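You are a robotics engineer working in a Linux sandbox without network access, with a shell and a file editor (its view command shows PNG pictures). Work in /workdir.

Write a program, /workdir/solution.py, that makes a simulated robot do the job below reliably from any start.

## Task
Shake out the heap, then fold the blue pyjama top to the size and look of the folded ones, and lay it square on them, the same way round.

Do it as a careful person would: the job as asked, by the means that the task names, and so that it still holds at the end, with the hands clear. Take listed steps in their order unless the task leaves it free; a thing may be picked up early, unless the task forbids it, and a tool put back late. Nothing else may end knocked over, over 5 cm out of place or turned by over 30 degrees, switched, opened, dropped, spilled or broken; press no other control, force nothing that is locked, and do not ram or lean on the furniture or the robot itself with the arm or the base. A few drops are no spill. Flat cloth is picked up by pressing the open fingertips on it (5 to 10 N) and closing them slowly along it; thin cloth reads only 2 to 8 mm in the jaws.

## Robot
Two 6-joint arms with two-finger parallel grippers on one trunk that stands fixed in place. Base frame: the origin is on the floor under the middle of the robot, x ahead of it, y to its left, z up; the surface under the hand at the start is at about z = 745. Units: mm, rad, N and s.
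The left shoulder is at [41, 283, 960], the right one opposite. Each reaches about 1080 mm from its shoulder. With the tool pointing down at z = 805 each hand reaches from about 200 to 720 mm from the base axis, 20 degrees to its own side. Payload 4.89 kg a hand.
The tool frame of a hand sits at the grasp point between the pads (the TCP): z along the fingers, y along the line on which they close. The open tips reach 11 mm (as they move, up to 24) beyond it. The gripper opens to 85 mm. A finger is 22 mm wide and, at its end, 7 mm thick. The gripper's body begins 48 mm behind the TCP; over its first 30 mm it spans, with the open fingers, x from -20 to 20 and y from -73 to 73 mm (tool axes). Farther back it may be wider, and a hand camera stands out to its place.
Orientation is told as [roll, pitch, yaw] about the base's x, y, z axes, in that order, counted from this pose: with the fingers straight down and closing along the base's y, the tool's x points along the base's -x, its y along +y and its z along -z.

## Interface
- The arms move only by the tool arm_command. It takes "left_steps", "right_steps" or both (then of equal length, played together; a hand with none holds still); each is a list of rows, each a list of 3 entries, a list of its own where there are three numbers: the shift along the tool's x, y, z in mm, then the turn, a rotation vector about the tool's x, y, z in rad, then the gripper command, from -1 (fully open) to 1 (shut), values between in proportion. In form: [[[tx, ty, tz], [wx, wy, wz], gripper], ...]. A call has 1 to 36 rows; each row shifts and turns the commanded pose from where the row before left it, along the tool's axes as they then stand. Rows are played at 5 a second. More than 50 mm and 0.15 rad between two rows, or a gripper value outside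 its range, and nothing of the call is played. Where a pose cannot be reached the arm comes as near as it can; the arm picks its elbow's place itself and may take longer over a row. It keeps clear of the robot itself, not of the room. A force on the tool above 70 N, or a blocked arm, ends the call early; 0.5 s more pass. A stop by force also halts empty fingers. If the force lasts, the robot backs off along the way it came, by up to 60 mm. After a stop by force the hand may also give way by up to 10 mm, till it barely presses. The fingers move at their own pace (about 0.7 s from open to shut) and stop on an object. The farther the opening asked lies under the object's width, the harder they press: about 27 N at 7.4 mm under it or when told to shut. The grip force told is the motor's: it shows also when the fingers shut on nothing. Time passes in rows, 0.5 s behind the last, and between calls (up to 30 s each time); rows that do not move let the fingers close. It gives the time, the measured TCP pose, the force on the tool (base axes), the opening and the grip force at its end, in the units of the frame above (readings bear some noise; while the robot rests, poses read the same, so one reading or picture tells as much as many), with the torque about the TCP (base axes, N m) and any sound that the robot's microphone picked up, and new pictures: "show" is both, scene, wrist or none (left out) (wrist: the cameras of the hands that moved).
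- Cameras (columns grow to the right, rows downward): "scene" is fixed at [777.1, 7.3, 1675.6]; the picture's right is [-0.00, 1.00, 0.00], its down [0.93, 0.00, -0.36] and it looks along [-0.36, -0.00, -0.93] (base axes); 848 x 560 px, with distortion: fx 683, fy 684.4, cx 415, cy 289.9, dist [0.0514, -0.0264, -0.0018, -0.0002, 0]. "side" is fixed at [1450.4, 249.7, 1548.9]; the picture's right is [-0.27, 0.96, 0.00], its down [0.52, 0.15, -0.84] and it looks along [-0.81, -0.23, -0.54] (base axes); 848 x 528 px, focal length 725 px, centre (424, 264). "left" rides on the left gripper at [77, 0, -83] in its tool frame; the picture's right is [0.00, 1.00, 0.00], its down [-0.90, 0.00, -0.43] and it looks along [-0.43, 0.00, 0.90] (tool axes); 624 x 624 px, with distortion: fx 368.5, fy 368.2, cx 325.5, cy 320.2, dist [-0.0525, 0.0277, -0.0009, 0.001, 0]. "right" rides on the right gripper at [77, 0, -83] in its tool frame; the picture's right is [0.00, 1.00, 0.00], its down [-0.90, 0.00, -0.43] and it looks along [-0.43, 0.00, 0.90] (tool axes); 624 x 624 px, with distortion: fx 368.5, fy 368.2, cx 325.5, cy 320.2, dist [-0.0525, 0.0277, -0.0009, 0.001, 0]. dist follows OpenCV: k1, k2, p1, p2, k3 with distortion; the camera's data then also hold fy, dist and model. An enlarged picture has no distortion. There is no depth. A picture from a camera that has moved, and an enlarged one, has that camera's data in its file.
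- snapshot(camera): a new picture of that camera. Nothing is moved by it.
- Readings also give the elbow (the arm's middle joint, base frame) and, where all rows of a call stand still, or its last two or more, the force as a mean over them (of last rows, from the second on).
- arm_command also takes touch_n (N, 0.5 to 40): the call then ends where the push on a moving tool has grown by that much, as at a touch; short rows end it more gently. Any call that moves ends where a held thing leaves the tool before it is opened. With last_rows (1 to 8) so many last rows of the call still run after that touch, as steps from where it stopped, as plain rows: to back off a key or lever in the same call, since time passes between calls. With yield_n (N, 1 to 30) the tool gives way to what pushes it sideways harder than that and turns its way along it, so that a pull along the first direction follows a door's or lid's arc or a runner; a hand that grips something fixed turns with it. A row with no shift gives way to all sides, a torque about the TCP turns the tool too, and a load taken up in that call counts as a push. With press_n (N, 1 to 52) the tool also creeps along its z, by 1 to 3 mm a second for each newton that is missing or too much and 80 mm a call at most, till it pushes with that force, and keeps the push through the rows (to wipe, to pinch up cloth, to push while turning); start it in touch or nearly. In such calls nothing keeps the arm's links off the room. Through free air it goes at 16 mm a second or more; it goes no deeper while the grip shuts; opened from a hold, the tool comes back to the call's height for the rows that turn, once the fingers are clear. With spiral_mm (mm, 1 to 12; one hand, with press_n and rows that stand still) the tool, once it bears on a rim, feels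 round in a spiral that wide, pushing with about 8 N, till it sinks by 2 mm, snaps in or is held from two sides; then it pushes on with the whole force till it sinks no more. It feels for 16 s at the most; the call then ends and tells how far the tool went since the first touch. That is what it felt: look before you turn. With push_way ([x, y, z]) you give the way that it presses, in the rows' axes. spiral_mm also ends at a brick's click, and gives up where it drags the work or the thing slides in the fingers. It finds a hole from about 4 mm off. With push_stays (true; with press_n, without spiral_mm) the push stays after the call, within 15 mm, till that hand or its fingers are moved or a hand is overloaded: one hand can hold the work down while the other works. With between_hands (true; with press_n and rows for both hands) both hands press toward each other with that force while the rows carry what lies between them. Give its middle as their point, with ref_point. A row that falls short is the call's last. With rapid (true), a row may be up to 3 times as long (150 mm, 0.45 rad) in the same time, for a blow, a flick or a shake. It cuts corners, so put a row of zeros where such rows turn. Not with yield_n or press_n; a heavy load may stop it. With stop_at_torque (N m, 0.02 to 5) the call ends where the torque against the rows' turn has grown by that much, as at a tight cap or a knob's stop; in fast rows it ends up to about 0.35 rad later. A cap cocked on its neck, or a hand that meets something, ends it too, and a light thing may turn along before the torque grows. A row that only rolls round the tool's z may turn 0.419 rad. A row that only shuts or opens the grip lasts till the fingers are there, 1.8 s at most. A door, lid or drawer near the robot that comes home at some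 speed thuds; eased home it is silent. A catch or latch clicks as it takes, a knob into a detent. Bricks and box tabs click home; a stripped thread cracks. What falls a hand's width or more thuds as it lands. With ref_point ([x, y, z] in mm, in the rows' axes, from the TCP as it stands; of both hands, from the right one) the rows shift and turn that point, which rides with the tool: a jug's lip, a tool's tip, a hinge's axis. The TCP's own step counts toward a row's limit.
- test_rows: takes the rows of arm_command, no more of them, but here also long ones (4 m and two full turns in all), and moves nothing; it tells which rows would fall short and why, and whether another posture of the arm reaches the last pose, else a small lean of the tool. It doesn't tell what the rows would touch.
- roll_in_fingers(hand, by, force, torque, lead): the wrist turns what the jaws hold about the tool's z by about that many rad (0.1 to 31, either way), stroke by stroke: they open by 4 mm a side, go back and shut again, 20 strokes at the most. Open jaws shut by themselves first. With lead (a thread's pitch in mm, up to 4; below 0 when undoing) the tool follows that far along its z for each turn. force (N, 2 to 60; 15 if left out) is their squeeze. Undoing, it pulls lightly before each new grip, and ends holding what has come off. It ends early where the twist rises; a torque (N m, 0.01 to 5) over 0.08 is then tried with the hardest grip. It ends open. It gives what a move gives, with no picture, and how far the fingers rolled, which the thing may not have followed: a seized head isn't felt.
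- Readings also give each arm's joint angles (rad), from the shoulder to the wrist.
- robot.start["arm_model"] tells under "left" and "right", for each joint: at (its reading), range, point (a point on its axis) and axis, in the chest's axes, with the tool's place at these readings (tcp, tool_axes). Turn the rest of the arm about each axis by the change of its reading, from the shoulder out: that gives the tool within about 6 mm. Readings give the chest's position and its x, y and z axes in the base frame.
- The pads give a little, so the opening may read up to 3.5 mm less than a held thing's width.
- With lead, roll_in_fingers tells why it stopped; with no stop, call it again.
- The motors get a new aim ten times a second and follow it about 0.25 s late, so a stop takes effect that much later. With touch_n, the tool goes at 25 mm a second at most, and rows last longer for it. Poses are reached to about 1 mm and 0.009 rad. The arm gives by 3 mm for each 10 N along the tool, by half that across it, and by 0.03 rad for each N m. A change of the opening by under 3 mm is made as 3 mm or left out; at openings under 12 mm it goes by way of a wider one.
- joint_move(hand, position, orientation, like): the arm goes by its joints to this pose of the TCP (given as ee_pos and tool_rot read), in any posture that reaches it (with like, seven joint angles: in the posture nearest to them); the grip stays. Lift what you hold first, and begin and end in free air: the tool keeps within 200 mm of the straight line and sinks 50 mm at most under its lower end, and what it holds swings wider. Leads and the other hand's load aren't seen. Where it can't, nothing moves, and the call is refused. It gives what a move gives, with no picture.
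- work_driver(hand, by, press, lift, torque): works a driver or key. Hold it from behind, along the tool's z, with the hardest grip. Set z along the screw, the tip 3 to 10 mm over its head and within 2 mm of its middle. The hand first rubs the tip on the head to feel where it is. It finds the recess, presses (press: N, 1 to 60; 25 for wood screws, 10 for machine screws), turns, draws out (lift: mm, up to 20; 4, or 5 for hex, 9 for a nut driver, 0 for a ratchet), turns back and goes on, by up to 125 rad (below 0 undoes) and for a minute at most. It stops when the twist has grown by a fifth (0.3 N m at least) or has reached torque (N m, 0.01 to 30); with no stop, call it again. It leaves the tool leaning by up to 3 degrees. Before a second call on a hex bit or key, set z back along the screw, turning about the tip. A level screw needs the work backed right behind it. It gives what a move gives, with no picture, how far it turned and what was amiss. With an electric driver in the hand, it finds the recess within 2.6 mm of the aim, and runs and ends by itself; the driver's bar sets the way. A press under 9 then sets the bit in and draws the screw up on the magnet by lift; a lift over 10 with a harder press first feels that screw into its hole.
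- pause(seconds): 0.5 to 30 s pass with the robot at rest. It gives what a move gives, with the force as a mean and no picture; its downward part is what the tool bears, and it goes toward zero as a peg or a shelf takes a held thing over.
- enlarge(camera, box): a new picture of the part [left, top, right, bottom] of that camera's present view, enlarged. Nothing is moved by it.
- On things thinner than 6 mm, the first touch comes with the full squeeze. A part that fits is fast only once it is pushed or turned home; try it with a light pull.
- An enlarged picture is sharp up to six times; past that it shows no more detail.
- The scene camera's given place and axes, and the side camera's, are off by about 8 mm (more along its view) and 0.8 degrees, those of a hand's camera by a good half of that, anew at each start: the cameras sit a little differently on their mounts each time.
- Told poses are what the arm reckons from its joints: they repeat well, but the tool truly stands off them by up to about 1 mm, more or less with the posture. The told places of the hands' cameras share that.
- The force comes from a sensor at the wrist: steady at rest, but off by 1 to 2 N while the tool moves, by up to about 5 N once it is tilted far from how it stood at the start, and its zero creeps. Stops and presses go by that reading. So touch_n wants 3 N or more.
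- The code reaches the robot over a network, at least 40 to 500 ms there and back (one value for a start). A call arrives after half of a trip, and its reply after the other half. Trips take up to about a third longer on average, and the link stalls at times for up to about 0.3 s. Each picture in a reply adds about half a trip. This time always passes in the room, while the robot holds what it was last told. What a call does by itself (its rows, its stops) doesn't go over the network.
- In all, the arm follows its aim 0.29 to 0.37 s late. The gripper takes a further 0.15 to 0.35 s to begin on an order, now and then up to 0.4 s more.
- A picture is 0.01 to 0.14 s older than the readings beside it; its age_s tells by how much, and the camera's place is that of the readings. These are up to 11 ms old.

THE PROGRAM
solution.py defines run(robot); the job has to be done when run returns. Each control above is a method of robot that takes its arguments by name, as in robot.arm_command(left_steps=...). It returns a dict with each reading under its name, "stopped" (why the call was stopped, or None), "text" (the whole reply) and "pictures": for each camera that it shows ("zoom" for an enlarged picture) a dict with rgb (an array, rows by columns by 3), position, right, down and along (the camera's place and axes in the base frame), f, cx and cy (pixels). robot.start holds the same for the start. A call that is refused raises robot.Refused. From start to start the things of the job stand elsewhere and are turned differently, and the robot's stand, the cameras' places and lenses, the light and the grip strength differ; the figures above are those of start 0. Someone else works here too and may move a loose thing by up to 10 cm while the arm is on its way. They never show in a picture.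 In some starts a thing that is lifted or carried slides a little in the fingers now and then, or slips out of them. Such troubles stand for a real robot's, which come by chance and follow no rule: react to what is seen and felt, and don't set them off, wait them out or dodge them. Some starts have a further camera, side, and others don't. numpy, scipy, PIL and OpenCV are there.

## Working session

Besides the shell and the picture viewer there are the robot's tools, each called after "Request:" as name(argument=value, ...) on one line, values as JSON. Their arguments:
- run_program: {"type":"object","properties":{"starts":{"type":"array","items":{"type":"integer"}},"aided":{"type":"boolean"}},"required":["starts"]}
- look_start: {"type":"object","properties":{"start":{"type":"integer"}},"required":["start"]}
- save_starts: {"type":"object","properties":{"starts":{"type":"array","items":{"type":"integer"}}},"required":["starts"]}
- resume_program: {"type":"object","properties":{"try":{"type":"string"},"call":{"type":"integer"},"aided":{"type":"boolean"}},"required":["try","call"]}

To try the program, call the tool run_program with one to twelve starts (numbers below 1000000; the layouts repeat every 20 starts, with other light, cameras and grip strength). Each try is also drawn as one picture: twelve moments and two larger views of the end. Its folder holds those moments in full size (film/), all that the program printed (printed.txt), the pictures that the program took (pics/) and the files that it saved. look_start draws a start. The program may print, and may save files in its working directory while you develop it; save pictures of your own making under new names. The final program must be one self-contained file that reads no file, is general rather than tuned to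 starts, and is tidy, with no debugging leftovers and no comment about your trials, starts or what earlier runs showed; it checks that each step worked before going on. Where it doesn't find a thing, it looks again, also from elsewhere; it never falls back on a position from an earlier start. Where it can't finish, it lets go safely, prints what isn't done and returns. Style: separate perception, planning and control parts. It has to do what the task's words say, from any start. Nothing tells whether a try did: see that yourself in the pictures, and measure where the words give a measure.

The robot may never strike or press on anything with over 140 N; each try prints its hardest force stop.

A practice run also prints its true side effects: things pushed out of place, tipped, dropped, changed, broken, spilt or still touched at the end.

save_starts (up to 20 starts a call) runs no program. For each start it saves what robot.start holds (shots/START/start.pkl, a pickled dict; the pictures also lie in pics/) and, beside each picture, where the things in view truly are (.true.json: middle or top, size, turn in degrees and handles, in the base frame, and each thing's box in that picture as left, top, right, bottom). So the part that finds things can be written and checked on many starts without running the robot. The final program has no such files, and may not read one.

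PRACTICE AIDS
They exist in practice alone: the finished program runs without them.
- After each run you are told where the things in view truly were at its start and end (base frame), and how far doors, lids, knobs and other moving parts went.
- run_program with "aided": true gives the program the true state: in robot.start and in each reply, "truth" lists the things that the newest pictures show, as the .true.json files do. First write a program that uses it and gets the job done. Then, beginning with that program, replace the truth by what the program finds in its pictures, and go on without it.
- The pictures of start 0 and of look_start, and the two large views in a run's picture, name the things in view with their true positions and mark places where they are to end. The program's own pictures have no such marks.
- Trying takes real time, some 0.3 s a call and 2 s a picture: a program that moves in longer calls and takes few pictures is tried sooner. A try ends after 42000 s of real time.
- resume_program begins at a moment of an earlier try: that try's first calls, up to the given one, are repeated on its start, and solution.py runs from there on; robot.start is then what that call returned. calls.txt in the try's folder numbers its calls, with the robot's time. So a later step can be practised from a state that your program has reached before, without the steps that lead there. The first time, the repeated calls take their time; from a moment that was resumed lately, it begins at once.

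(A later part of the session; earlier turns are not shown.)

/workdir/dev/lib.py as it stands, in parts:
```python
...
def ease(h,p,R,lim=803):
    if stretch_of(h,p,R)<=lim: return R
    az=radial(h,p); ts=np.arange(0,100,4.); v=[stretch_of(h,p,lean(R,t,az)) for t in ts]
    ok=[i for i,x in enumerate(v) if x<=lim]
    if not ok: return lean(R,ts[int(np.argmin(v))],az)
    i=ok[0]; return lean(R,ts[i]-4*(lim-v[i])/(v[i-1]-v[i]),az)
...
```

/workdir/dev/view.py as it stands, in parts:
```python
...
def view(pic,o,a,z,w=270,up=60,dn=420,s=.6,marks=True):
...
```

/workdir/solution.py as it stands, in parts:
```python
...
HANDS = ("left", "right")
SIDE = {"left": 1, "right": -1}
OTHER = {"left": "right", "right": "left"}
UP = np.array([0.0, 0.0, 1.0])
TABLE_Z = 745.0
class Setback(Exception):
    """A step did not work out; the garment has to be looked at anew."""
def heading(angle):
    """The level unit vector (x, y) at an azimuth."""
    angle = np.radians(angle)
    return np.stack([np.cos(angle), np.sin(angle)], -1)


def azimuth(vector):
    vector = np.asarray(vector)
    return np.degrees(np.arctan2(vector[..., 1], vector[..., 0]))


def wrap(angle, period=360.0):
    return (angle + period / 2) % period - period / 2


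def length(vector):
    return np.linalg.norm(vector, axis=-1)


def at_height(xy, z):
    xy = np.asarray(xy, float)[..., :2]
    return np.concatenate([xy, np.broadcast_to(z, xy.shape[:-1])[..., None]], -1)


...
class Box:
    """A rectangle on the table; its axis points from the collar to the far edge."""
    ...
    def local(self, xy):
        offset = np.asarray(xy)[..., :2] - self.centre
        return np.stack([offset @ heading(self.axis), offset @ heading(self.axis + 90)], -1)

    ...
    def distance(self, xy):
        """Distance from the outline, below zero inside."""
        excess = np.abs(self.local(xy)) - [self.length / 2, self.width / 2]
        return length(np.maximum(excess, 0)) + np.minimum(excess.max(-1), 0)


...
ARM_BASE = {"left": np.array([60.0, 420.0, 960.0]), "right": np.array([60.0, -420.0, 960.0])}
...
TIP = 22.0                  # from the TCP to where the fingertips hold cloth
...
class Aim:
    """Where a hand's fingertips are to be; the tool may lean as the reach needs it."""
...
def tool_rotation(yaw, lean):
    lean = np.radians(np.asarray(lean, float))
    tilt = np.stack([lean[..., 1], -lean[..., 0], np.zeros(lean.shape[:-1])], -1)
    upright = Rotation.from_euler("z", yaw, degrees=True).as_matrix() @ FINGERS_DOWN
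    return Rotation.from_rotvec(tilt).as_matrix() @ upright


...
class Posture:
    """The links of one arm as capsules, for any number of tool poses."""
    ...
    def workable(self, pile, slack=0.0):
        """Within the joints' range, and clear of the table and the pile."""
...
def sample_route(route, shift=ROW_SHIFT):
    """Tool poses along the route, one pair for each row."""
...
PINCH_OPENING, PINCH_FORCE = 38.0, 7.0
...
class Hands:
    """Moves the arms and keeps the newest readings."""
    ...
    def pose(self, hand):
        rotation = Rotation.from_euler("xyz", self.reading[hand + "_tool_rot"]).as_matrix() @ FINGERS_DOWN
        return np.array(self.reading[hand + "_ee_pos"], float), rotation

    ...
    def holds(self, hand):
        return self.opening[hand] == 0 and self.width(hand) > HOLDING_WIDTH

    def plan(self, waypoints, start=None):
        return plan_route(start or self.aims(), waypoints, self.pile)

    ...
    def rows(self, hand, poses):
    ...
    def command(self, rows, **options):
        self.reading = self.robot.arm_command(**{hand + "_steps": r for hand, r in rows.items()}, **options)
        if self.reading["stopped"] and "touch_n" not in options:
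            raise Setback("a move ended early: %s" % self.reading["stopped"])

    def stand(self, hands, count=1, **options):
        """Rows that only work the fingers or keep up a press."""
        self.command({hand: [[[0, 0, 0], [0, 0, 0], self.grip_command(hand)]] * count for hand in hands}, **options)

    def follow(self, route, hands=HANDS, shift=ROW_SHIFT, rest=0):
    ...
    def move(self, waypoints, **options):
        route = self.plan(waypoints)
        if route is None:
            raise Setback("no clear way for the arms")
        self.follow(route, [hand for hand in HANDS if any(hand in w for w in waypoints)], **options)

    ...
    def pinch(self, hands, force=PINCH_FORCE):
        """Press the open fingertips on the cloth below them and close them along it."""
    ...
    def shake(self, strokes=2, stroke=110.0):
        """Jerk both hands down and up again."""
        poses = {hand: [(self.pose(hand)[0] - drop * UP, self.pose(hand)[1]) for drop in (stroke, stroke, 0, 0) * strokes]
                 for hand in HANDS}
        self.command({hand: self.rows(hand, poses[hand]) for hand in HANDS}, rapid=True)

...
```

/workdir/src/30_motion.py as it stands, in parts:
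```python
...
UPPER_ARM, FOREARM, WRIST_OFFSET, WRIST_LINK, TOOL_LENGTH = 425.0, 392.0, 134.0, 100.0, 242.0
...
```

```bash
cd /workdir; cat > src/40_plan.py <<'E'

# ---------------------------------------------------------------------------
# Planning: where to take the garment and where to lay it
# ---------------------------------------------------------------------------

GARMENT_LENGTH, BODY_WIDTH, SLEEVE_SPAN = 390.0, 308.0, 450.0
GARMENT_AREA = 125000.0
SHOULDER_DROP = 35.0        # how far below the collar's points a shoulder is held
FOLD_LOSS = 15.0            # cloth taken up by the rounding of a fold
CARRY_REACH = 1045.0


@dataclass
class Grasp:
    """A place to pinch, the best line to close along and how far that line may be turned."""
    point: np.ndarray
    closing: float
    play: float = 0.0
    height: float = TABLE_Z + 5


@dataclass
class Hold:
    """Cloth held by both hands, which move like the ends of a bar."""
    centre: np.ndarray
    bar: float                  # azimuth from the right hand to the left one
    span: float
    yaws: dict                  # of the tools, counted from the bar

    @classmethod
    def of(cls, aims):
        across = aims["left"].point - aims["right"].point
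        bar = 90 + wrap(float(azimuth(across)) - 90)
        return cls((aims["left"].point + aims["right"].point)[:2] / 2, bar, float(length(across[:2])),
                   {hand: aims[hand].yaw - bar for hand in HANDS})

    def at(self, centre, z, bar=None, lean=(0.0, 0.0)):
        bar = self.bar if bar is None else bar
        return {hand: Aim(at_height(centre + SIDE[hand] * self.span / 2 * heading(bar), z),
                          bar + self.yaws[hand], np.asarray(lean, float)) for hand in HANDS}


def reach_of(hand, xy):
    return length(xy - ARM_BASE[hand][:2])


def pinch_strain(hand, xy, closing):
    """How far a pinch lies beyond what the hand does with ease."""
    askew = np.radians(azimuth(xy - ARM_BASE[hand][:2]) - closing)
    gain = np.sin(askew) ** 2
    return np.maximum(reach_of(hand, xy) - 880, 0) / (0.3 + gain)


def approach(grasps, yaws):
    """Waypoints that bring open fingertips to just above the cloth."""
    return [{hand: Aim(at_height(grasp.point, grasp.height + rise), yaws[hand], level_tips=True)
             for hand, grasp in grasps.items()} for rise in (75.0, 9.0)]


def grasp_yaws(grasps, pile):
    """Ways to turn the tools for these grasps, the easiest first."""
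    choices = []
    for hand, grasp in grasps.items():
        found = []
        for offset in np.arange(-(grasp.play // 15), grasp.play // 15 + 1) * 15.0:
            for yaw in grasp.closing + offset + np.array([-90.0, 90.0]):
                leans = np.arange(-40, 41, 4.0)[:, None] * heading(yaw)
                rotation = tool_rotation(yaw, leans)
                posture = Posture(hand, at_height(grasp.point, grasp.height + 9) - TIP * rotation[..., 2], rotation)
                cost = np.where(posture.workable(pile), length(leans) + 0.06 * np.abs(posture.roll), np.inf).min()
                if grasps.keys() == set(HANDS):
                    toward_other = azimuth(grasps[OTHER[hand]].point - grasp.point)
                    cost += 14 * max(0.0, -np.cos(np.radians(yaw - toward_other)))
                if np.isfinite(cost):
                    found.append((cost + 18 * (offset / max(grasp.play, 15)) ** 2, yaw))
        choices.append(sorted(found)[:6])
    if len(choices) == 1:
        return [{hand: yaw for hand in grasps} for _, yaw in choices[0]]
    pairs = sorted((a[0] + b[0], a[1], b[1]) for a in choices[0] for b in choices[1])
    return [dict(zip(grasps, pair[1:])) for pair in pairs]


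def placements(bars):
    """A grid of places on the table, each with every one of the bar directions."""
    x, y, bar = (grid.ravel() for grid in np.meshgrid(np.arange(520, 1061, 20.0), np.arange(-420, 421, 20.0), bars))
    return np.stack([x, y], -1), bar


def crowding(origin, way, outline, table, pile):
    """How far an outline, set at each origin and turned to its way, runs into the pile or off the table."""
    points = (origin[:, None] + outline[:, :1] * heading(way)[:, None] + outline[:, 1:] * heading(way + 90)[:, None])
    return (np.maximum(25 - pile.distance(points).min(1), 0) + np.maximum(15 - table.margin(points).min(1), 0))


def rectangle(near, far, width):
    along, across = np.linspace(near, far, 9), np.linspace(-width / 2, width / 2, 13)
    return np.array([(a, b) for a in along for b in across[[0, -1]]] + [(a, b) for a in along[[0, -1]] for b in across])


def free_travel(hold, origin, bar, way):
    """How far the bar can go from the origin along the way before a hand runs out of reach."""
    travel = np.inf
    for hand in HANDS:
        offset = origin + SIDE[hand] * hold.span / 2 * heading(bar) - ARM_BASE[hand][:2]
        ahead = (offset * heading(way)).sum(-1)
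        room = CARRY_REACH ** 2 - length(offset - 25 * heading(way)) ** 2
        spare = np.sqrt(np.maximum(ahead ** 2 + CARRY_REACH ** 2 - length(offset) ** 2, 0)) - ahead
        travel = np.minimum(travel, np.where(room > 0, spare, -1000))
    return travel


def spreading_paths(hold, drop, next_span, change_hands, table, pile):
    """Paths that lay the hanging cloth out so that its low end can be pinched next, the best first."""
    origin, bar = placements(np.arange(-10, 191, 10.0))
    origin, bar, way = np.tile(origin, (2, 1)), np.tile(bar, 2), np.r_[bar - 90, bar + 90]
    travel = np.minimum(free_travel(hold, origin, bar, way), drop + 25)
    next_bar = 90 + wrap(bar + 180 * change_hands - 90)
    cost = 0.7 * (drop + 25 - travel) + 0.15 * np.abs(bar - hold.bar)
    cost += 2.0 * (np.maximum(np.abs(bar - 90) - 55, 0) + np.maximum(np.abs(next_bar - 90) - 55, 0))
    for hand in HANDS:
        cost += pinch_strain(hand, origin + 35 * heading(way) + SIDE[hand] * next_span / 2 * heading(next_bar), way)
    keep = np.flatnonzero((travel > 0.6 * drop) & (np.abs(next_bar - 90) <= 100))
    keep = keep[np.argsort(cost[keep])[:6000]]
    outline = np.r_[rectangle(-10, 60, next_span + 40), rectangle(60, 160, max(SLEEVE_SPAN - 30, hold.span)),
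                    rectangle(160, drop, hold.span + 40)]
    total = cost[keep] + 6 * crowding(origin[keep], way[keep], outline, table, pile)
    for i in keep[np.argsort(total)[:60:3]]:
        profile = [(-25, drop + 30), (55, drop - 30), (travel[i], max(drop + 25 - travel[i], 25)), (travel[i], 24)]
        yield [hold.at(origin[i] + ahead * heading(way[i]), TABLE_Z + rise, bar[i]) for ahead, rise in profile]


def doubling_path(hold, end, way, bar, surface, drop, top_length, end_rise, end_lean):
    """Lay hanging cloth down along the way, then bring the hands back over it to the end point."""
    landing = 2 * top_length - drop + FOLD_LOSS
    turn = drop - (top_length - landing) + 10
    profile = [(landing - 25, drop + 25, 0), (landing + 35, drop - 15, 0), (top_length + 15, turn, 0),
               (0.68 * top_length, 0.82 * top_length, 0.2), (0.34 * top_length, 0.52 * top_length, 0.6),
               (0.10 * top_length, 0.22 * top_length + 10, 1), (0, end_rise, 1)]
    return [hold.at(end + ahead * heading(way), surface + rise, bar, share * end_lean * heading(way))
            for ahead, rise, share in profile]


def bottom_fold_places(hold, top_length, table, pile):
    """Where the shoulders may end when the bottom is folded under: (point, way to the fold), the best first."""
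    origin, way = placements(np.arange(20, 66, 5.0))
    cost = 0.8 * np.abs(way - 45) + 5 * np.maximum(top_length + 15 - free_travel(hold, origin, way + 90, way), 0)
    strains = [sum(pinch_strain(hand, origin + along * heading(way) + side * 90 * heading(way + 90), way + 90)
                   for hand, along in (("right", 40), ("left", top_length - 20))) for side in (1, -1)]
    cost += 0.5 * np.minimum(*strains)
    keep = np.argsort(cost)[:5000]
    outline = np.r_[rectangle(-SHOULDER_DROP, top_length, BODY_WIDTH), rectangle(0, 130, SLEEVE_SPAN)]
    total = cost[keep] + 6 * crowding(origin[keep], way[keep], outline, table, pile)
    return [(origin[i], way[i]) for i in keep[np.argsort(total)[:40:2]]]

E
cat > src/55_cloth.py <<'E'

def take(hands, grasps, onward=None):
    """Pinch at the grasps, in a posture from which the onward waypoints can be reached too."""
    for yaws in grasp_yaws(grasps, hands.pile)[:12]:
        route = hands.plan(approach(grasps, yaws))
        if route and (onward is None or hands.plan(onward(Hold.of(route[-1])), route[-1])):
            break
    else:
        raise Setback("the arms can't get at the cloth")
    hands.opening.update(dict.fromkeys(grasps, PINCH_OPENING))
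    hands.follow(route, list(grasps))
    hands.pinch(list(grasps))
    if not all(hands.holds(hand) for hand in grasps):
        raise Setback("a pinch came up empty")


def first_route(hands, paths):
    for path in paths:
        route = hands.plan(path)
        if route and all(abs(a[hand].yaw - b[hand].yaw) < 170 for a, b in zip(route, route[1:]) for hand in HANDS):
            return route
    raise Setback("no room to lay the cloth")


def pull_taut(hands, limit):
    """Draw the hands apart until the cloth between them is straight; returns the hold."""
    aims = hands.aims()
    hold = Hold.of(aims)
    z = aims["left"].point[2]
    route = hands.plan([replace(hold, span=limit).at(hold.centre, z)])
    if route and limit > hold.span + 5:
        poses = sample_route(route, 10.0)[:36]
        hands.command({hand: hands.rows(hand, [pair[hand] for pair in poses]) for hand in HANDS}, touch_n=3.0)
    hold = Hold.of(hands.aims())
    return replace(hold, span=hold.span - 14)


def let_go(hands, which=HANDS, slide=None):
    """Open the fingers and draw them off the cloth, backward or by a slide along the table."""
    hands.opening.update(dict.fromkeys(which, 30.0))
    hands.stand(which)
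    aims = hands.aims()
    away = {hand: -45 * hands.pose(hand)[1][:, 2] if slide is None else at_height(slide, 3.0) for hand in which}
    hands.move([{hand: replace(aims[hand], point=aims[hand].point + away[hand] + rise * UP, rigid=False)
                 for hand in which} for rise in (0.0, 45.0)], shift=30.0)


def viewpoints(target):
    """Aims from which both hand cameras look down on a place."""
    aims = {}
    for hand in HANDS:
        point = np.array([np.clip(target[0] - 70, 480, 760), 0.6 * target[1] + SIDE[hand] * 120, TABLE_Z + 450])
        sight = at_height(target, TABLE_Z) - (point + [-77, 0, 105])
        lean = heading(azimuth(sight)) * np.degrees(np.arctan2(length(sight[:2]), -sight[2])) - [8.0, 0.0]
        aims[hand] = Aim(point, 0.0, lean)
    return aims

E
cat > dev/aid.py <<'E'
import os,pickle,time,json
T0=time.time()
def startno(): return int(os.getcwd().split('start')[-1].split('_')[0])
LOG=open('log.txt','a')
def log(*a): print(*a,file=LOG,flush=True)
def project(pic,P):
    P=np.asarray(P,float); d=P-np.asarray(pic['position'])
    z=d@np.asarray(pic['along']); zz=np.maximum(z,1e-3)
    x=d@np.asarray(pic['right'])/zz; y=d@np.asarray(pic['down'])/zz; r2=x*x+y*y
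    if pic.get('dist') is not None:
        k1,k2,p1,p2,k3=pic['dist']; g=1+k1*r2+k2*r2**2+k3*r2**3
        x,y=x*g+2*p1*x*y+p2*(r2+2*x*x), y*g+p1*(r2+2*y*y)+2*p2*x*y
    return pic['cx']+pic['f']*x, pic['cy']+pic.get('fy',pic['f'])*y
class Table:
    def margin(s,p):
        u=(p[...,0]-p[...,1])/2**.5; v=(p[...,0]+p[...,1])/2**.5
        return np.minimum(np.minimum(u-250,v-225),985-v)
def top(truth): return [t for t in truth if t['name'].startswith('blue')][0]
def pile_of(truth):
    x=max([t for t in truth if 'yaw' in t],key=lambda t:t['centre'][2]); return Box(np.array(x['centre'][:2]),x['yaw']-90,229,189,786.)
_cmd=Hands.command
def _command(s,rows,**o):
    try: _cmd(s,rows,**o)
    finally:
        l=s.reading; log('   t',l['time_s'],round(time.time()-T0),len(next(iter(rows.values()))),*[k for k in o if k!='push_way'],*[f"{h[0]}:{np.round(l[h+'_ee_pos']).astype(int).tolist()} F{l[h+'_ft_force']} w{l[h+'_grip_width']} f{l[h+'_finger_force']}" for h in rows],l['stopped'] or '')
Hands.command=_command
def snap(H,name,cams=('scene','side')):
    out={}
    for c in cams:
        if c in H.robot.start['pictures']:
            r=H.robot.snapshot(camera=c); out[c]=r['pictures'][c]
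            try: t=top(r['truth']); out['truth']=t
            except Exception: pass
    t=out.get('truth'); log(name,t and (t['own_corners'],t['neck'])); pickle.dump(out,open(name+'.pkl','wb'))
def look(H,name,c):
    H.move([viewpoints(c)],rest=1); out={'zoom':{},'pictures':{}}
    for h in HANDS:
        r=H.robot.snapshot(camera=h); out['pictures'][h]=p=r['pictures'][h]; out['truth']=r['truth']; t=top(r['truth'])
        u,v=project(p,np.array(t['centre'])); u=float(np.clip(u,175,449)); v=float(np.clip(v,175,449))
        out['zoom'][h]=H.robot.enlarge(camera=h,box=[int(u-175),int(v-175),int(u+175),int(v+175)])['pictures']['zoom']
    log(name,json.dumps(t)); pickle.dump(out,open(name+'.pkl','wb')); H.view=out
    return t
def blue_along(H,pts):
    p=H.view['zoom']['left']; u,v=project(p,at_height(pts,753.)); im=np.asarray(p['rgb']).astype(float)
    c=im[np.clip(v,0,623).astype(int),np.clip(u,0,623).astype(int)]
    return (c[:,2]-c[:,0])/c.sum(1)>.1
E
cat > dev/e6.py <<'E'
VAR={0:(100,1,0,0),7:(115,-1,0,0),8:(88,1,1,0),2:(100,-1,1,0),10:(115,1,0,1),16:(100,1,0,1)}
def spread(H,table,t,limit,next_span,change,drop=None,shake=False,name=''):
    hold=Hold.of(H.aims()); c=np.array(t['centre'][:2]); c=c+np.clip(np.array([830,0])-c,-120,120)
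    first=np.clip(hold.bar,35,145)
    H.move([hold.at(hold.centre+(c-hold.centre)*.2,TABLE_Z+110),hold.at(c,TABLE_Z+(drop or 330)+30,first)])
    hold=pull_taut(H,limit); drop=drop or min(390,GARMENT_AREA/hold.span); log('span',hold.span,'drop',drop)
    if shake:
        H.move([hold.at(hold.centre,TABLE_Z+drop+110)]); H.shake(1,100)
    route=first_route(H,spreading_paths(hold,drop,next_span,change,table,H.pile))
    log('route',[{h[0]:(s[h].point.round().tolist(),round(s[h].yaw),s[h].lean.round().tolist()) for h in HANDS} for s in route[1:]])
    H.follow(route,shift=42); let_go(H)
    return Hold.of(route[-1]).centre*.45+Hold.of(route[-4]).centre*.55
def run(robot):
    try: job(robot)
    except Setback as e: print('SETBACK',e); log('SETBACK',e)
def job(robot):
    H=Hands(robot); k=startno(); xs,side,wipe,low=VAR[k%20]; table=Table()
    H.pile=pile=pile_of(robot.start['truth']); t=top(robot.start['truth'])
    oc=np.array(t['own_corners'])[:,:2]; c=np.array(t['centre'][:2]); idx=dict(zip(HANDS,(2,3) if oc[2][1]>oc[3][1] else (3,2))); change=idx['left']!=2
    g={}
    for h in HANDS:
        v=c-oc[idx[h]]; v/=length(v); g[h]=Grasp(oc[idx[h]]+v*16,azimuth(v),45,TABLE_Z+10)
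    take(H,g); c=spread(H,table,t,440,280,False,shake=True); t=look(H,'a_sleeves',c)
    oc=np.array(t['own_corners'])[:,:2]; idx={h:3-i for h,i in idx.items()}
    e=oc[idx['left']]-oc[idx['right']]; e/=length(e); n=np.array([-e[1],e[0]]); n*=np.sign(n@(np.array(t['centre'][:2])-oc[0]))
    g={}
    for h in HANDS:
        v=(n-SIDE[h]*e)/2**.5; g[h]=Grasp(oc[idx[h]]+v*22,azimuth(v),45)
    take(H,g); c=spread(H,table,t,320,2*xs,change,drop=380); t=look(H,'b_hem',c)
    oc=np.array(t['own_corners'])[:,:2]; nk=np.array(t['neck'][:2]); a=nk-(oc[0]+oc[1])/2; log('L',length(a)); a/=length(a); lf=np.array([a[1],-a[0]])
    g={}
    for h in HANDS:
        s=np.arange(10,-70,-1.); pts=nk+lf*SIDE[h]*xs+a*s[:,None]; b=blue_along(H,pts); edge=s[np.argmax(b)] if b.any() else -25
        log('shoulder edge',edge); edge=np.clip(edge,-45,-10)
        g[h]=Grasp(nk+lf*SIDE[h]*xs+a*(edge-13),azimuth(a)-SIDE[h]*15,30)
    Lp=222; drop=GARMENT_LENGTH-SHOULDER_DROP; tl=Lp-SHOULDER_DROP; cc=np.array(t['centre'][:2])
    def lift(hold): return [hold.at(hold.centre+(cc-hold.centre)*.2,TABLE_Z+110),hold.at(cc*.5+np.array([420,0]),TABLE_Z+drop+40,np.clip(hold.bar,60,140))]
    take(H,g,lift); hold=Hold.of(H.aims()); hold.span+=3; H.move(lift(hold))
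    places=bottom_fold_places(hold,tl,table,pile); paths=[doubling_path(hold,p,w,w+90,TABLE_Z,drop,tl,12 if wipe else 20,15 if wipe else 40) for p,w in places]
    route=first_route(H,paths); fin=Hold.of(route[-1]); d=fin.bar-90; log('fold place',fin.centre,d)
    H.follow(route[:2],rest=1); snap(H,'c_hang'); H.follow([H.aims()]+route[2:],shift=32); let_go(H,slide=-45*heading(d) if wipe else None)
    t=look(H,'d_half',fin.centre+heading(d)*80)
    s=np.arange(300,60,-1.); o=fin.centre; b=blue_along(H,o+heading(d+90)*side*88+heading(d)*s[:,None]); far=s[np.argmax(b)] if b.any() else tl
    log('fold at',far,'wanted',tl,'neck',(np.array(t['neck'][:2])-o)@heading(d),'hem',(np.array(t['own_corners'])[:2,:2]-o)@heading(d)); far=np.clip(far,150,230)
    hem=2*far-drop+FOLD_LOSS; a0=np.clip(hem+24,15,far-135); a1=far-20
    def plan_drape(hold):
        way=pile.axis-side*90; mid=(a0+a1)/2-(far-SHOULDER_DROP)/2
        end=pile.point(mid,side*84); body=BODY_WIDTH/2+88-10
        p=doubling_path(hold,end,way,pile.axis,pile.top,body,172,14 if wipe else 22,15 if wipe else 40)
        if low: p[3:6]=[hold.at(end+x*heading(way),pile.top+z,pile.axis,l*heading(way)) for x,z,l in((115,125,10),(55,65,30),(15,30,40))]
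        st=Hold.of(p[0]).centre
        return [hold.at(hold.centre-side*50*heading(d+90),TABLE_Z+130),hold.at(hold.centre-side*50*heading(d+90),pile.top+335),hold.at(st-70*heading(way),pile.top+335,pile.axis)]+p
    g={h:Grasp(o+heading(d+90)*side*88+heading(d)*x,d+90,0,TABLE_Z+12) for h,x in(('left',a1),('right',a0))}
    try: take(H,g,plan_drape)
    except Setback as e:
        if 'get at' not in str(e): raise
        side=-side; log('other side'); g={h:Grasp(o+heading(d+90)*side*88+heading(d)*x,d+90,0,TABLE_Z+12) for h,x in(('left',a1),('right',a0))}; take(H,g,plan_drape)
    hold=Hold.of(H.aims()); hold.span+=2; p=plan_drape(hold)
    H.move(p[:3],rest=1); snap(H,'e_hang'); H.move(p[3:6],shift=32); snap(H,'f_turn'); H.move(p[6:],shift=30); snap(H,'g_down')
    let_go(H,slide=45*heading(pile.axis+side*90) if wipe else None)
    t=look(H,'h_end',pile.centre); print('end',pile.local(np.array(t['corners'])).round().tolist(),t['top_z'])
E
cat > dev/mk.sh <<'E'
#!/bin/bash
cd /workdir; cat src/*.py dev/aid.py "$1" > solution.py
E
cat > dev/fake.py <<'E'
"kinematic stand-in for the robot with a rigid mock of the garment: catches program errors"
import sys,os,pickle,json,time,numpy as np
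g={'__name__':'__main__'}
class Fake:
    class Refused(Exception): pass
    def __init__(s,k):
        s.start=pickle.load(open(f'/workdir/shots/{k%20}/start.pkl','rb')); import glob
        s.start['truth']=max((json.load(open(f))['things'] for f in glob.glob(f'/workdir/shots/{k%20}/pics/*.true.json')),key=len)
        s.st=dict(s.start); s.n=0; s.track=[]; s.lays=0; t=g['top'](s.start['truth']); s.swap=t['own_corners'][2][1]<t['own_corners'][3][1]
    def arm_command(s,left_steps=None,right_steps=None,rapid=False,**k):
        s.st=dict(s.st); s.n+=1; Rot=g['Rotation']; was=s.st['left_grip_width']
        if left_steps and right_steps: assert len(left_steps)==len(right_steps)
        P={}
        for h,rows in(('left',left_steps),('right',right_steps)):
            if not rows: continue
            assert 1<=len(rows)<=36
            if 'touch_n' in k: rows=rows[:max(1,len(rows)-2)]
            p=np.array(s.st[h+'_ee_pos']); R=Rot.from_euler('xyz',s.st[h+'_tool_rot']).as_matrix()@g['FINGERS_DOWN']; P[h]=[]
            for t,w,gr in rows:
                f=3 if rapid else 1
                assert np.linalg.norm(t)<=50*f and np.linalg.norm(w)<=.15*f and -1<=gr<=1,(t,w,gr)
                p=p+R@t; R=R@Rot.from_rotvec(w).as_matrix(); P[h].append(p+22*R[:,2])
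                if g['Posture'](h,p,R).stretch>814: print('   !! reach',h,p.round())
            if 'press_n' in k: p[2]=772
            s.st[h+'_ee_pos']=p.round(1).tolist(); s.st[h+'_tool_rot']=Rot.from_matrix(R@g['FINGERS_DOWN']).as_euler('xyz').tolist()
            s.st[h+'_grip_width']=max(3.,(1-gr)*42.5); s.st[h+'_finger_force']=30; s.st[h+'_ft_force']=[0,0,7. if 'press_n' in k else 0]
        if len(P)==2 and was<4: s.track+=list(zip(P['left'],P['right']))
        if was<4 and s.st['left_grip_width']>20 and len(s.track)>12:
            s.lays+=1; L,R=s.track[-1]; c=(L+R)/2; e=(L-R)/np.linalg.norm(L-R); drop=310 if s.lays==1 else 380
            m=[(a+b)/2 for a,b in s.track if a[2]>745+drop-10][-1:] or [c+1]; m=m[0]; n=np.array([-e[1],e[0],0]); n*=np.sign(n@(m-c)); m=c+n*abs(n@(m-c)); sw=-1 if s.swap else 1
            if s.lays==1: t=dict(own_corners=[m-sw*e*155,m+sw*e*155,c+sw*e*200,c-sw*e*200],neck=c)
            elif s.lays==2: t=dict(own_corners=[c-sw*e*155,c+sw*e*155,m+sw*e*200,m-sw*e*200],neck=m)
            else: t=dict(own_corners=[c,c,c,c],neck=c)
            t={k:np.round(v).tolist() for k,v in t.items()}; t['centre']=((m+c)/2).tolist(); s.st['truth']=[dict(s.st['truth'][0],**t)]+s.st['truth'][1:]; s.track=[]
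        s.st['time_s']=round(s.st['time_s']+.2*len(left_steps or right_steps)+.75,1); s.st['stopped']=None
        return s.st
    def snapshot(s,camera): return dict(s.st,pictures={camera:s.st['pictures']['left']})
    def enlarge(s,camera,box): return {'pictures':{'zoom':s.st['pictures'][camera]}}
if __name__=='__main__':
    for k in map(int,sys.argv[1:]):
        os.makedirs(f'/tmp/f_start{k}',exist_ok=True); os.chdir(f'/tmp/f_start{k}'); os.system('rm -f log.txt'); t=time.time()
        exec(open('/workdir/solution.py').read(),g); g['blue_along']=lambda H,p:np.zeros(len(p),bool)
        if k not in g.get('VAR',{k:0}): g['VAR'][k]=g['VAR'][0]
        r=Fake(k); g['run'](r); os.system('rm -f *.pkl'); print('== end',k,r.st['time_s'],r.n,'cpu',round(time.time()-t,1))
E
chmod +x dev/mk.sh; dev/mk.sh dev/e6.py; python3 dev/fake.py 0 7 8 2 10 16 2>&1 | tail -30
```

```text
end [[14.0, -429.0], [114.0, -265.0], [14.0, -215.0], [-84.0, -408.0]] 853.0
== end 0 93.3 38 cpu 1.8
end [[-149.0, -376.0], [-4.0, -251.0], [-84.0, -172.0], [-236.0, -326.0]] 853.0
== end 7 94.0 38 cpu 1.0
end [[-129.0, -399.0], [6.0, -261.0], [-81.0, -190.0], [-219.0, -356.0]] 853.0
== end 8 92.0 38 cpu 1.0
SETBACK no room to lay the cloth
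== end 2 35.9 16 cpu 1.0
end [[-2.0, -429.0], [112.0, -246.0], [17.0, -216.0], [-97.0, -372.0]] 853.0
== end 10 101.0 39 cpu 1.1
end [[29.0, -367.0], [112.0, -168.0], [13.0, -153.0], [-75.0, -325.0]] 853.0
== end 16 91.8 38 cpu 1.1
```

```bash
cd /workdir; python3 dev/fake.py 1 3 4 5 6 9 11 12 13 14 15 17 18 19 2>&1 | grep -v ^end | tr '\n' ';'; echo; for k in 0 10 16 2; do echo "== $k"; grep -E "^route|fold place|other side|span" /tmp/f_start$k/log.txt | sed 's/\.0//g; s/ //g' | cut -c1-520; done
```

```text
== end 1 98.8 39 cpu 1.6;SETBACK the arms can't get at the cloth;== end 3 47.4 20 cpu 0.6;== end 4 97.8 39 cpu 1.3;== end 5 97.1 39 cpu 1.3;SETBACK no room to lay the cloth;== end 6 35.4 16 cpu 1.3;== end 9 93.3 38 cpu 1.3;== end 11 95.8 39 cpu 1.9;== end 12 95.7 39 cpu 1.7;== end 13 98.5 39 cpu 1.4;== end 14 97.7 39 cpu 1.6;== end 15 91.6 38 cpu 1.5;SETBACK no room to lay the cloth;== end 17 36.0 16 cpu 1.4;== end 18 96.7 39 cpu 1.7;== end 19 93.8 38 cpu 1.3;
== 0
span387.60972206357536drop322.4893311099602
route[{'l':([695,234,1097],-5,[6,0]),'r':([695,-154,1097],6,[0,0])},{'l':([775,234,1037],-5,[0,0]),'r':([775,-154,1037],6,[0,0])},{'l':([1067,234,770],-5,[30,0]),'r':([1067,-154,770],6,[36,0])},{'l':([1067,234,769],-5,[30,0]),'r':([1067,-154,769],6,[36,0])}]
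span278.4719848467403drop380
route[{'l':([611,-27,1155],-125,[0,0]),'r':([660,-301,1155],145,[0,0])},{'l':([690,-13,1095],-125,[0,0]),'r':([738,-288,1095],145,[0,0])},{'l':([1035,47,770],-125,[30,-18]),'r':([1083,-227,770],145,[36,0])},{'l':([1035,47,769],-125,[30,-18]),'r':([1083,-227,769],145,[36,0])}]
foldplace[700.-300.]450000000000003
== 10
span387.46201668237114drop322.6122680883865
route[{'l':([669,235,1098],-18,[6,0]),'r':([602,-146,1098],-15,[0,0])},{'l':([748,221,1038],-18,[0,0]),'r':([681,-160,1038],-15,[0,0])},{'l':([1036,170,770],-18,[24,0]),'r':([969,-211,770],-15,[6,0])},{'l':([1036,170,769],-18,[24,0]),'r':([969,-211,769],-15,[6,0])}]
span2798258939300816drop380
route[{'l':([757,112,1155],-90,[6,-12]),'r':([869,-8,1155],0,[24,15])},{'l':([708,96,1155],-62,[3,-15]),'r':([901,61,1155],-62,[33,34])},{'l':([658,80,1155],-35,[0,-18]),'r':([933,129,1155],-125,[42,30])},{'l':([672,2,1095],-35,[0,-6]),'r':([947,50,1095],-125,[24,36])},{'l':([733,-343,770],-35,[12,-24]),'r':([1008,-295,770],-125,[12,6])},{'l':([733,-343,769],-35,[12,-24]),'r':([1008,-295,769],-125,[12,0])}]
foldplace[760.-80.]45
== 16
span387.42707732059176drop322.6413622519312
route[{'l':([805,504,1098],-49,[6,0]),'r':([556,208,1098],-30,[0,0])},{'l':([867,453,1038],-49,[0,0]),'r':([618,156,1038],-30,[0,0])},{'l':([1091,265,770],-49,[36,0]),'r':([842,-32,770],-30,[0,0])},{'l':([1091,265,769],-49,[36,0]),'r':([842,-32,769],-30,[0,0])}]
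span278.28503999960134drop380
route[{'l':([993,349,1155],-35,[30,0]),'r':([719,300,1155],55,[30,24])},{'l':([1007,270,1095],-35,[30,0]),'r':([733,222,1095],55,[18,18])},{'l':([1043,65,887],-35,[36,-12]),'r':([769,16,887],55,[6,6])},{'l':([1043,65,769],-35,[36,-12]),'r':([769,16,769],55,[0,0])}]
foldplace[760.40.]350000000000006
== 2
span387.60972206357536drop322.4893311099602
route[{'l':([662,-33,1097],1,[6,0]),'r':([729,-415,1097],20,[0,0])},{'l':([741,-20,1037],1,[0,0]),'r':([808,-401,1037],20,[0,0])},{'l':([1029,31,770],1,[30,-18]),'r':([1096,-351,770],20,[36,0])},{'l':([1029,31,769],1,[30,-18]),'r':([1096,-351,769],20,[36,0])}]
span278.4099052801923drop380
```

```bash
cd /workdir; python3 - <<'E'
import re
p='src/40_plan.py'; s=open(p).read()
s=s.replace('''        return cls((aims["left"].point + aims["right"].point)[:2] / 2, bar, float(length(across[:2])),
                   {hand: aims[hand].yaw - bar for hand in HANDS})
''','''        yaws = {hand: neutral_yaw(hand, aim.point) + wrap(aim.yaw - neutral_yaw(hand, aim.point)) - bar
                for hand, aim in aims.items()}
        return cls((aims["left"].point + aims["right"].point)[:2] / 2, bar, float(length(across[:2])), yaws)
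''')
s=s.replace('''        return {hand: Aim(at_height(centre + SIDE[hand] * self.span / 2 * heading(bar), z),
                          bar + self.yaws[hand], np.asarray(lean, float)) for hand in HANDS}
''','''        aims = {}
        for hand in HANDS:
            point = at_height(centre + SIDE[hand] * self.span / 2 * heading(bar), z)
            neutral = neutral_yaw(hand, point)
            aims[hand] = Aim(point, np.clip(bar + self.yaws[hand], neutral - 148, neutral + 148), np.array(lean, float))
        return aims
''')
s=s.replace('''def pinch_strain(''','''def neutral_yaw(hand, point):
    """The tool's yaw at a place when the last joint is in the middle of its range."""
    offset = point[:2] - ARM_BASE[hand][:2]
    return float(azimuth(offset) + SIDE[hand] * np.degrees(np.arcsin(WRIST_OFFSET / max(length(offset), 200))))


def pinch_strain(''')
s=s.replace('''                    toward_other = azimuth(grasps[OTHER[hand]].point - grasp.point)
                    cost += 14 * max(0.0, -np.cos(np.radians(yaw - toward_other)))
''','''                    across = grasps[OTHER[hand]].point - grasp.point
                    cost += np.clip(260 - length(across), 0, 140) / 8 * max(0.0, -np.cos(np.radians(yaw - azimuth(across))))
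''')
s=s.replace('''    for i in keep[np.argsort(total)[:60:3]]:
''','''    for i in varied(keep[np.argsort(total)], origin, bar + 1000 * (way > bar), 24):
''')
s=s.replace("keep[np.argsort(total)[:40:2]]]","varied(keep[np.argsort(total)], origin, way, 24)]")
s=s.replace('''def rectangle(''','''def varied(ranking, origin, kind, count):
    """The first of a ranking, leaving out those that are much like an earlier one."""
    chosen = []
    for i in ranking[:1500]:
        if all(kind[i] != kind[j] or length(origin[i] - origin[j]) > 55 for j in chosen):
            chosen.append(i)
            if len(chosen) == count:
                break
    return chosen


def rectangle(''')
open(p,'w').write(s)
E
dev/mk.sh dev/e6.py; python3 dev/fake.py $(seq 0 19) 2>&1 | grep -v ^end | tr '\n' ';'; echo; cat > /tmp/s.py <<'E'
import re,sys,numpy as np
for k in sys.argv[1:]:
    o=[]
    for l in open(f'/tmp/f_start{k}/log.txt'):
        if l.startswith('route'):
            r=eval(l[6:]); a,b=r[-4],r[-1]; o.append(' '.join(f"{h}{np.array(a[h][0][:2],int).tolist()}>{np.array(b[h][0][:2],int).tolist()}y{b[h][1]}" for h in 'lr').replace(', ',','))
        if l.startswith(('fold place','other','SETB')): o.append(l.strip()[:30])
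    print(k,' | '.join(o[1:]))
E
python3 /tmp/s.py $(seq 0 19)
```

```text
== end 0 90.3 38 cpu 1.7;SETBACK the arms can't get at the cloth;== end 1 45.9 20 cpu 0.9;== end 2 90.7 38 cpu 1.4;SETBACK the arms can't get at the cloth;== end 3 43.6 20 cpu 0.8;== end 4 88.8 38 cpu 1.5;== end 5 98.5 38 cpu 1.6;== end 6 90.8 38 cpu 1.2;== end 7 89.0 38 cpu 1.0;== end 8 88.7 38 cpu 1.1;== end 9 90.1 38 cpu 1.5;== end 10 88.3 38 cpu 1.7;== end 11 94.2 38 cpu 1.3;== end 12 90.2 38 cpu 1.5;== end 13 88.5 38 cpu 1.3;== end 14 91.7 38 cpu 1.4;== end 15 88.6 38 cpu 1.3;== end 16 94.3 38 cpu 1.5;== end 17 92.0 38 cpu 1.4;== end 18 91.4 38 cpu 1.4;== end 19 92.8 38 cpu 1.3;
0 l[611,-27]>[1035,47]y55 r[660,-301]>[1083,-227]y-35 | fold place [ 700. -300.] 45.00
1 l[739,-40]>[789,-328]y110 r[1013,9]>[1064,-280]y55 | SETBACK the arms can't get at 
2 l[679,20]>[747,-367]y106 r[953,69]>[1021,-319]y55 | fold place [ 740. -300.] 55.00 | other side
3 l[909,73]>[485,147]y35 r[860,-201]>[437,-127]y-55 | SETBACK the arms can't get at 
4 l[953,-109]>[1027,314]y-55 r[679,-60]>[753,362]y-107 | fold place [740.  40.] 44.9999
5 l[771,-223]>[790,-328]y110 r[1045,-175]>[1064,-280]y148 | fold place [800.   0.] 20.0
6 l[732,-78]>[778,-339]y109 r[1007,-30]>[1053,-291]y55 | fold place [780.   0.] 29.9999
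7 l[611,-47]>[1028,27]y55 r[660,-322]>[1077,-248]y-35 | fold place [ 820. -240.] 65.0 | other side
8 l[611,-47]>[1028,27]y55 r[660,-322]>[1077,-248]y-35 | fold place [780.  20.] 25.0000
9 l[611,-27]>[1035,47]y55 r[660,-301]>[1083,-227]y-35 | fold place [ 720. -260.] 45.00
10 l[927,-70]>[988,275]y-55 r[652,-22]>[713,323]y-107 | fold place [760. -80.] 45.0
11 l[732,-78]>[778,-339]y109 r[1007,-30]>[1053,-291]y55 | fold place [780.  20.] 25.0
12 l[733,-98]>[775,-342]y109 r[1007,-50]>[1049,-293]y55 | fold place [800.   0.] 20.0
13 l[967,-30]>[1027,314]y-55 r[692,18]>[753,362]y-107 | fold place [780. -40.] 45.0000
14 l[692,-18]>[753,-362]y107 r[967,30]>[1027,-314]y55 | fold place [ 700. -300.] 45.0
15 l[611,-47]>[1028,26]y55 r[660,-321]>[1076,-248]y-35 | fold place [760.  40.] 35.0
16 l[771,-223]>[790,-328]y110 r[1045,-175]>[1064,-280]y148 | fold place [760.  40.] 35.0
17 l[699,20]>[764,-352]y108 r[973,69]>[1038,-304]y55 | fold place [780.   0.] 30.0
18 l[771,-223]>[789,-328]y110 r[1045,-175]>[1064,-280]y55 | fold place [780.  60.] 20.0
19 l[660,282]>[1083,207]y35 r[611,7]>[1035,-68]y125 | fold place [780. -60.] 45.0
```

```bash
cd /workdir; python3 - <<'E'
p='src/40_plan.py'; s=open(p).read()
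s=s.replace('''    return np.maximum(reach_of(hand, xy) - 880, 0) / (0.3 + gain)
''','''    strain = np.maximum(reach_of(hand, xy) - 880, 0) / (0.3 + gain)
    return strain + (strain / 10) ** 2
''')
s=s.replace('''def crowding(origin, way, outline, table, pile):
    """How far an outline, set at each origin and turned to its way, runs into the pile or off the table."""
    points = (origin[:, None] + outline[:, :1] * heading(way)[:, None] + outline[:, 1:] * heading(way + 90)[:, None])
    return (np.maximum(25 - pile.distance(points).min(1), 0) + np.maximum(15 - table.margin(points).min(1), 0))
''','''def crowding(origin, way, outline, table, pile):
    """How far an outline, set at each origin and turned to its way, runs into the pile or off the table."""
    points = origin[:, None] + outline[:, :1] * heading(way)[:, None] + outline[:, 1:] * heading(way + 90)[:, None]
    return np.maximum(25 - pile.distance(points).min(1), 0) + np.maximum(15 - table.margin(points).min(1), 0)


def rank_places(cost, origin, way, outline, table, pile):
    """Indices of the cheapest places, with a price on crowding the pile or the table's edge."""
    keep = np.flatnonzero(np.isfinite(cost))
    for part, count in ((outline[::11], 1500), (outline, 1500)):
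        total = cost[keep] + 6 * crowding(origin[keep], way[keep], part, table, pile)
        keep = keep[np.argsort(total)[:count]]
    return keep
''')
s=s.replace('''    keep = np.flatnonzero((travel > 0.6 * drop) & (np.abs(next_bar - 90) <= 100))
    keep = keep[np.argsort(cost[keep])[:6000]]
''','''    cost[(travel < 0.6 * drop) | (np.abs(next_bar - 90) > 100)] = np.inf
''')
s=s.replace('''    total = cost[keep] + 6 * crowding(origin[keep], way[keep], outline, table, pile)
    for i in varied(keep[np.argsort(total)], origin,''','''    for i in varied(rank_places(cost, origin, way, outline, table, pile), origin,''')
s=s.replace('''    keep = np.argsort(cost)[:5000]
''','')
s=s.replace('''    total = cost[keep] + 6 * crowding(origin[keep], way[keep], outline, table, pile)
    return [(origin[i], way[i]) for i in varied(keep[np.argsort(total)], origin, way, 24)]''','''    return [(origin[i], way[i]) for i in varied(rank_places(cost, origin, way, outline, table, pile), origin, way, 24)]''')
s=s.replace("for i in ranking[:1500]:","for i in ranking:")
open(p,'w').write(s)
E
dev/mk.sh dev/e6.py; python3 dev/fake.py $(seq 0 19) 2>&1 | grep -v ^end | sed 's/== end //' | tr '\n' ';'; echo; python3 /tmp/s.py 0 1 2 3 4 7 8 10 15 16 18
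```

```text
0 88.3 38 cpu 1.6;1 87.8 38 cpu 1.2;2 90.7 38 cpu 1.5;3 89.2 38 cpu 1.4;4 89.1 38 cpu 1.3;5 92.5 38 cpu 1.4;6 90.8 38 cpu 1.3;7 86.5 38 cpu 1.4;8 89.7 38 cpu 1.4;9 89.8 38 cpu 1.4;10 88.3 38 cpu 1.4;11 94.2 38 cpu 1.3;12 90.2 38 cpu 1.5;13 88.8 38 cpu 1.4;14 91.7 38 cpu 1.4;15 89.1 38 cpu 1.4;16 88.3 38 cpu 1.4;17 92.0 38 cpu 1.5;18 92.2 38 cpu 1.3;19 92.8 38 cpu 1.5;
0 l[557,-230]>[834,100]y95 r[771,-409]>[1047,-79]y5 | fold place [ 700. -300.] 44.99
1 l[1013,157]>[1038,304]y-55 r[738,205]>[764,352]y-108 | fold place [740.  40.] 35.0
2 l[678,20]>[747,-368]y106 r[953,69]>[1021,-319]y55 | fold place [ 740. -300.] 55.00 | other side
3 l[649,-158]>[1002,-29]y65 r[744,-419]>[1097,-291]y-25 | fold place [780.  60.] 20.0
4 l[953,-109]>[1027,314]y-55 r[679,-60]>[753,362]y-107 | fold place [800. -80.] 44.9999
7 l[591,-229]>[899,29]y85 r[770,-443]>[1078,-184]y-5 | fold place [ 840. -200.] 65.0 | other side
8 l[629,-157]>[1001,-22]y65 r[724,-420]>[1096,-284]y-25 | fold place [780.  20.] 25.0
10 l[913,-149]>[987,275]y-55 r[639,-100]>[713,323]y-107 | fold place [740.   0.] 45.0000
15 l[649,-158]>[1002,-29]y65 r[744,-419]>[1097,-291]y-25 | fold place [760.  40.] 35.0000
16 l[967,-10]>[1024,316]y-55 r[692,38]>[750,365]y-107 | fold place [760.  40.] 35.0000
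18 l[1000,68]>[1041,301]y-147 r[726,116]>[767,349]y-108 | fold place [780.  60.] 19.9999
```

```bash
cd /workdir; python3 - <<'E'
p='dev/e6.py'; s=open(p).read()
s=s.replace("H.follow([H.aims()]+route[2:],shift=32)","H.follow(route[1:],shift=32)")
s=s.replace("    if shake:\n","    snap(H,'hang%d'%limit,('left','side'))\n    if shake:\n")
open(p,'w').write(s)
p='src/55_cloth.py'; s=open(p).read()
s=s.replace('''    hold = Hold.of(hands.aims())
    return replace''','''    if not all(hands.holds(hand) for hand in HANDS):
        raise Setback("the cloth slipped from the fingers")
    hold = Hold.of(hands.aims())
    return replace''')
open(p,'w').write(s)
E
dev/mk.sh dev/e6.py; python3 dev/fake.py 0 7 8 2 10 16 2>&1 | grep -v ^end
```

```text
== end 0 88.3 38 cpu 1.6
== end 7 86.5 38 cpu 1.2
== end 8 89.7 38 cpu 1.2
== end 2 90.7 38 cpu 1.2
== end 10 88.3 38 cpu 1.2
== end 16 88.3 38 cpu 1.3
```

Request:
run_program(starts=[0,7,8,2,10,16], aided=true)

```text
start 0: the program ran to its end; ended at 151 s after 85 calls; force stops 0; side effects: none; picture: runs/009_start0/film.png
truly, at the start (base frame, mm): blue pyjama top middle [728.0, -218.0, 777.0], its own corners (two of the hem, then the upper outer ends) [[799.0, -268.0, 747.0], [731.0, -227.0, 746.0], [764.0, -114.0, 746.0], [716.0, -311.0, 746.0]], the middle of its top edge [684.0, -135.0, 747.0], 20% lying open; folded pyjama top middle [519.0, 32.0, 776.0], turned 129.0 degrees; folded pyjama top middle [511.0, 32.0, 755.0], turned 126.0 degrees
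truly, at the end (base frame, mm): blue pyjama top middle [524.0, 48.0, 800.0], its own corners (two of the hem, then the upper outer ends) [[490.0, 23.0, 799.0], [459.0, 72.0, 802.0], [514.0, 33.0, 799.0], [470.0, 52.0, 788.0]], the middle of its top edge [431.0, -25.0, 788.0], 30% lying open
end [[109.0, -72.0], [96.0, 106.0], [-84.0, 104.0], [-102.0, -87.0]] 846.0

start 7: the program ran to its end; ended at 161 s after 82 calls; force stops 0; side effects: none; picture: runs/009_start7/film.png
truly, at the start (base frame, mm): blue pyjama top middle [728.0, -218.0, 777.0], its own corners (two of the hem, then the upper outer ends) [[799.0, -268.0, 747.0], [731.0, -227.0, 746.0], [764.0, -114.0, 746.0], [716.0, -311.0, 746.0]], the middle of its top edge [684.0, -135.0, 747.0], 20% lying open; folded pyjama top middle [566.0, 38.0, 776.0], turned 147.0 degrees; folded pyjama top middle [558.0, 36.0, 755.0], turned 145.0 degrees
truly, at the end (base frame, mm): blue pyjama top middle [563.0, 47.0, 804.0], its own corners (two of the hem, then the upper outer ends) [[515.0, 35.0, 789.0], [484.0, 17.0, 790.0], [577.0, 32.0, 801.0], [526.0, 24.0, 787.0]], the middle of its top edge [495.0, -25.0, 790.0], 27% lying open
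end [[-105.0, -80.0], [107.0, -67.0], [90.0, 97.0], [-78.0, 103.0]] 835.0

start 8: the program ran to its end; ended at 138 s after 76 calls; force stops 0; side effects: none; picture: runs/009_start8/film.png
truly, at the start (base frame, mm): blue pyjama top middle [728.0, -289.0, 777.0], its own corners (two of the hem, then the upper outer ends) [[799.0, -338.0, 747.0], [731.0, -297.0, 746.0], [764.0, -185.0, 746.0], [716.0, -381.0, 746.0]], the middle of its top edge [684.0, -205.0, 747.0], 20% lying open; folded pyjama top middle [565.0, -16.0, 776.0], turned 142.0 degrees; folded pyjama top middle [557.0, -18.0, 755.0], turned 139.0 degrees
truly, at the end (base frame, mm): blue pyjama top middle [560.0, 0.0, 799.0], its own corners (two of the hem, then the upper outer ends) [[522.0, -41.0, 788.0], [511.0, -30.0, 790.0], [541.0, 27.0, 788.0], [551.0, -15.0, 787.0]], the middle of its top edge [485.0, -89.0, 791.0], 29% lying open
end [[-91.0, -88.0], [96.0, -73.0], [95.0, 92.0], [-94.0, 108.0]] 836.0

start 2: the program ran to its end; ended at 137 s after 76 calls; force stops 0; side effects: none; picture: runs/009_start2/film.png
truly, at the start (base frame, mm): blue pyjama top middle [743.0, -206.0, 777.0], its own corners (two of the hem, then the upper outer ends) [[672.0, -156.0, 747.0], [740.0, -198.0, 746.0], [707.0, -310.0, 746.0], [755.0, -113.0, 746.0]], the middle of its top edge [786.0, -289.0, 747.0], 21% lying open; folded pyjama top middle [544.0, 21.0, 776.0], turned 143.0 degrees; folded pyjama top middle [536.0, 20.0, 755.0], turned 140.0 degrees
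truly, at the end (base frame, mm): blue pyjama top middle [532.0, 37.0, 797.0], its own corners (two of the hem, then the upper outer ends) [[503.0, -19.0, 797.0], [460.0, 46.0, 792.0], [479.0, 102.0, 784.0], [507.0, 10.0, 795.0]], the middle of its top edge [468.0, -59.0, 788.0], 31% lying open
end [[-101.0, -89.0], [111.0, -68.0], [87.0, 122.0], [-92.0, 109.0]] 830.0

start 10: the program ran to its end; ended at 165 s after 83 calls; force stops 0; side effects: none; picture: runs/009_start10/film.png
truly, at the start (base frame, mm): blue pyjama top middle [672.0, -277.0, 777.0], its own corners (two of the hem, then the upper outer ends) [[601.0, -227.0, 747.0], [669.0, -268.0, 746.0], [636.0, -380.0, 746.0], [684.0, -184.0, 746.0]], the middle of its top edge [716.0, -360.0, 747.0], 21% lying open; folded pyjama top middle [438.0, -58.0, 776.0], turned 134.0 degrees; folded pyjama top middle [430.0, -59.0, 755.0], turned 131.0 degrees
truly, at the end (base frame, mm): blue pyjama top middle [437.0, -50.0, 802.0], its own corners (two of the hem, then the upper outer ends) [[392.0, -101.0, 796.0], [354.0, -69.0, 804.0], [425.0, -72.0, 799.0], [393.0, -57.0, 788.0]], the middle of its top edge [353.0, -128.0, 788.0], 29% lying open
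end [[-107.0, -95.0], [113.0, -65.0], [110.0, 87.0], [-96.0, 96.0]] 831.0

start 16: the program ran to its end; ended at 87 s after 41 calls; force stops 1, the hardest at 70 N; side effects: pyjama pile is still touched; picture: runs/009_start16/film.png
truly, at the start (base frame, mm): blue pyjama top middle [778.0, -242.0, 777.0], its own corners (two of the hem, then the upper outer ends) [[707.0, -192.0, 747.0], [775.0, -233.0, 746.0], [742.0, -345.0, 746.0], [790.0, -149.0, 746.0]], the middle of its top edge [822.0, -325.0, 747.0], 21% lying open; folded pyjama top middle [607.0, -49.0, 776.0], turned 125.0 degrees; folded pyjama top middle [599.0, -48.0, 755.0], turned 122.0 degrees
truly, at the end (base frame, mm): blue pyjama top middle [845.0, 156.0, 750.0], its own corners (two of the hem, then the upper outer ends) [[1026.0, 351.0, 747.0], [756.0, 367.0, 747.0], [641.0, 122.0, 767.0], [998.0, 56.0, 746.0]], the middle of its top edge [813.0, -41.0, 747.0], 89% lying open; folded pyjama top middle [610.0, -50.0, 775.0], turned 126.0 degrees; folded pyjama top middle [599.0, -48.0, 755.0], turned 122.0 degrees
SETBACK a move ended early: stopped in row 11 (left hand): the force on the tool passed its limit at 70 N (the readings are from after the stop); the commanded pose is now the measured one
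```

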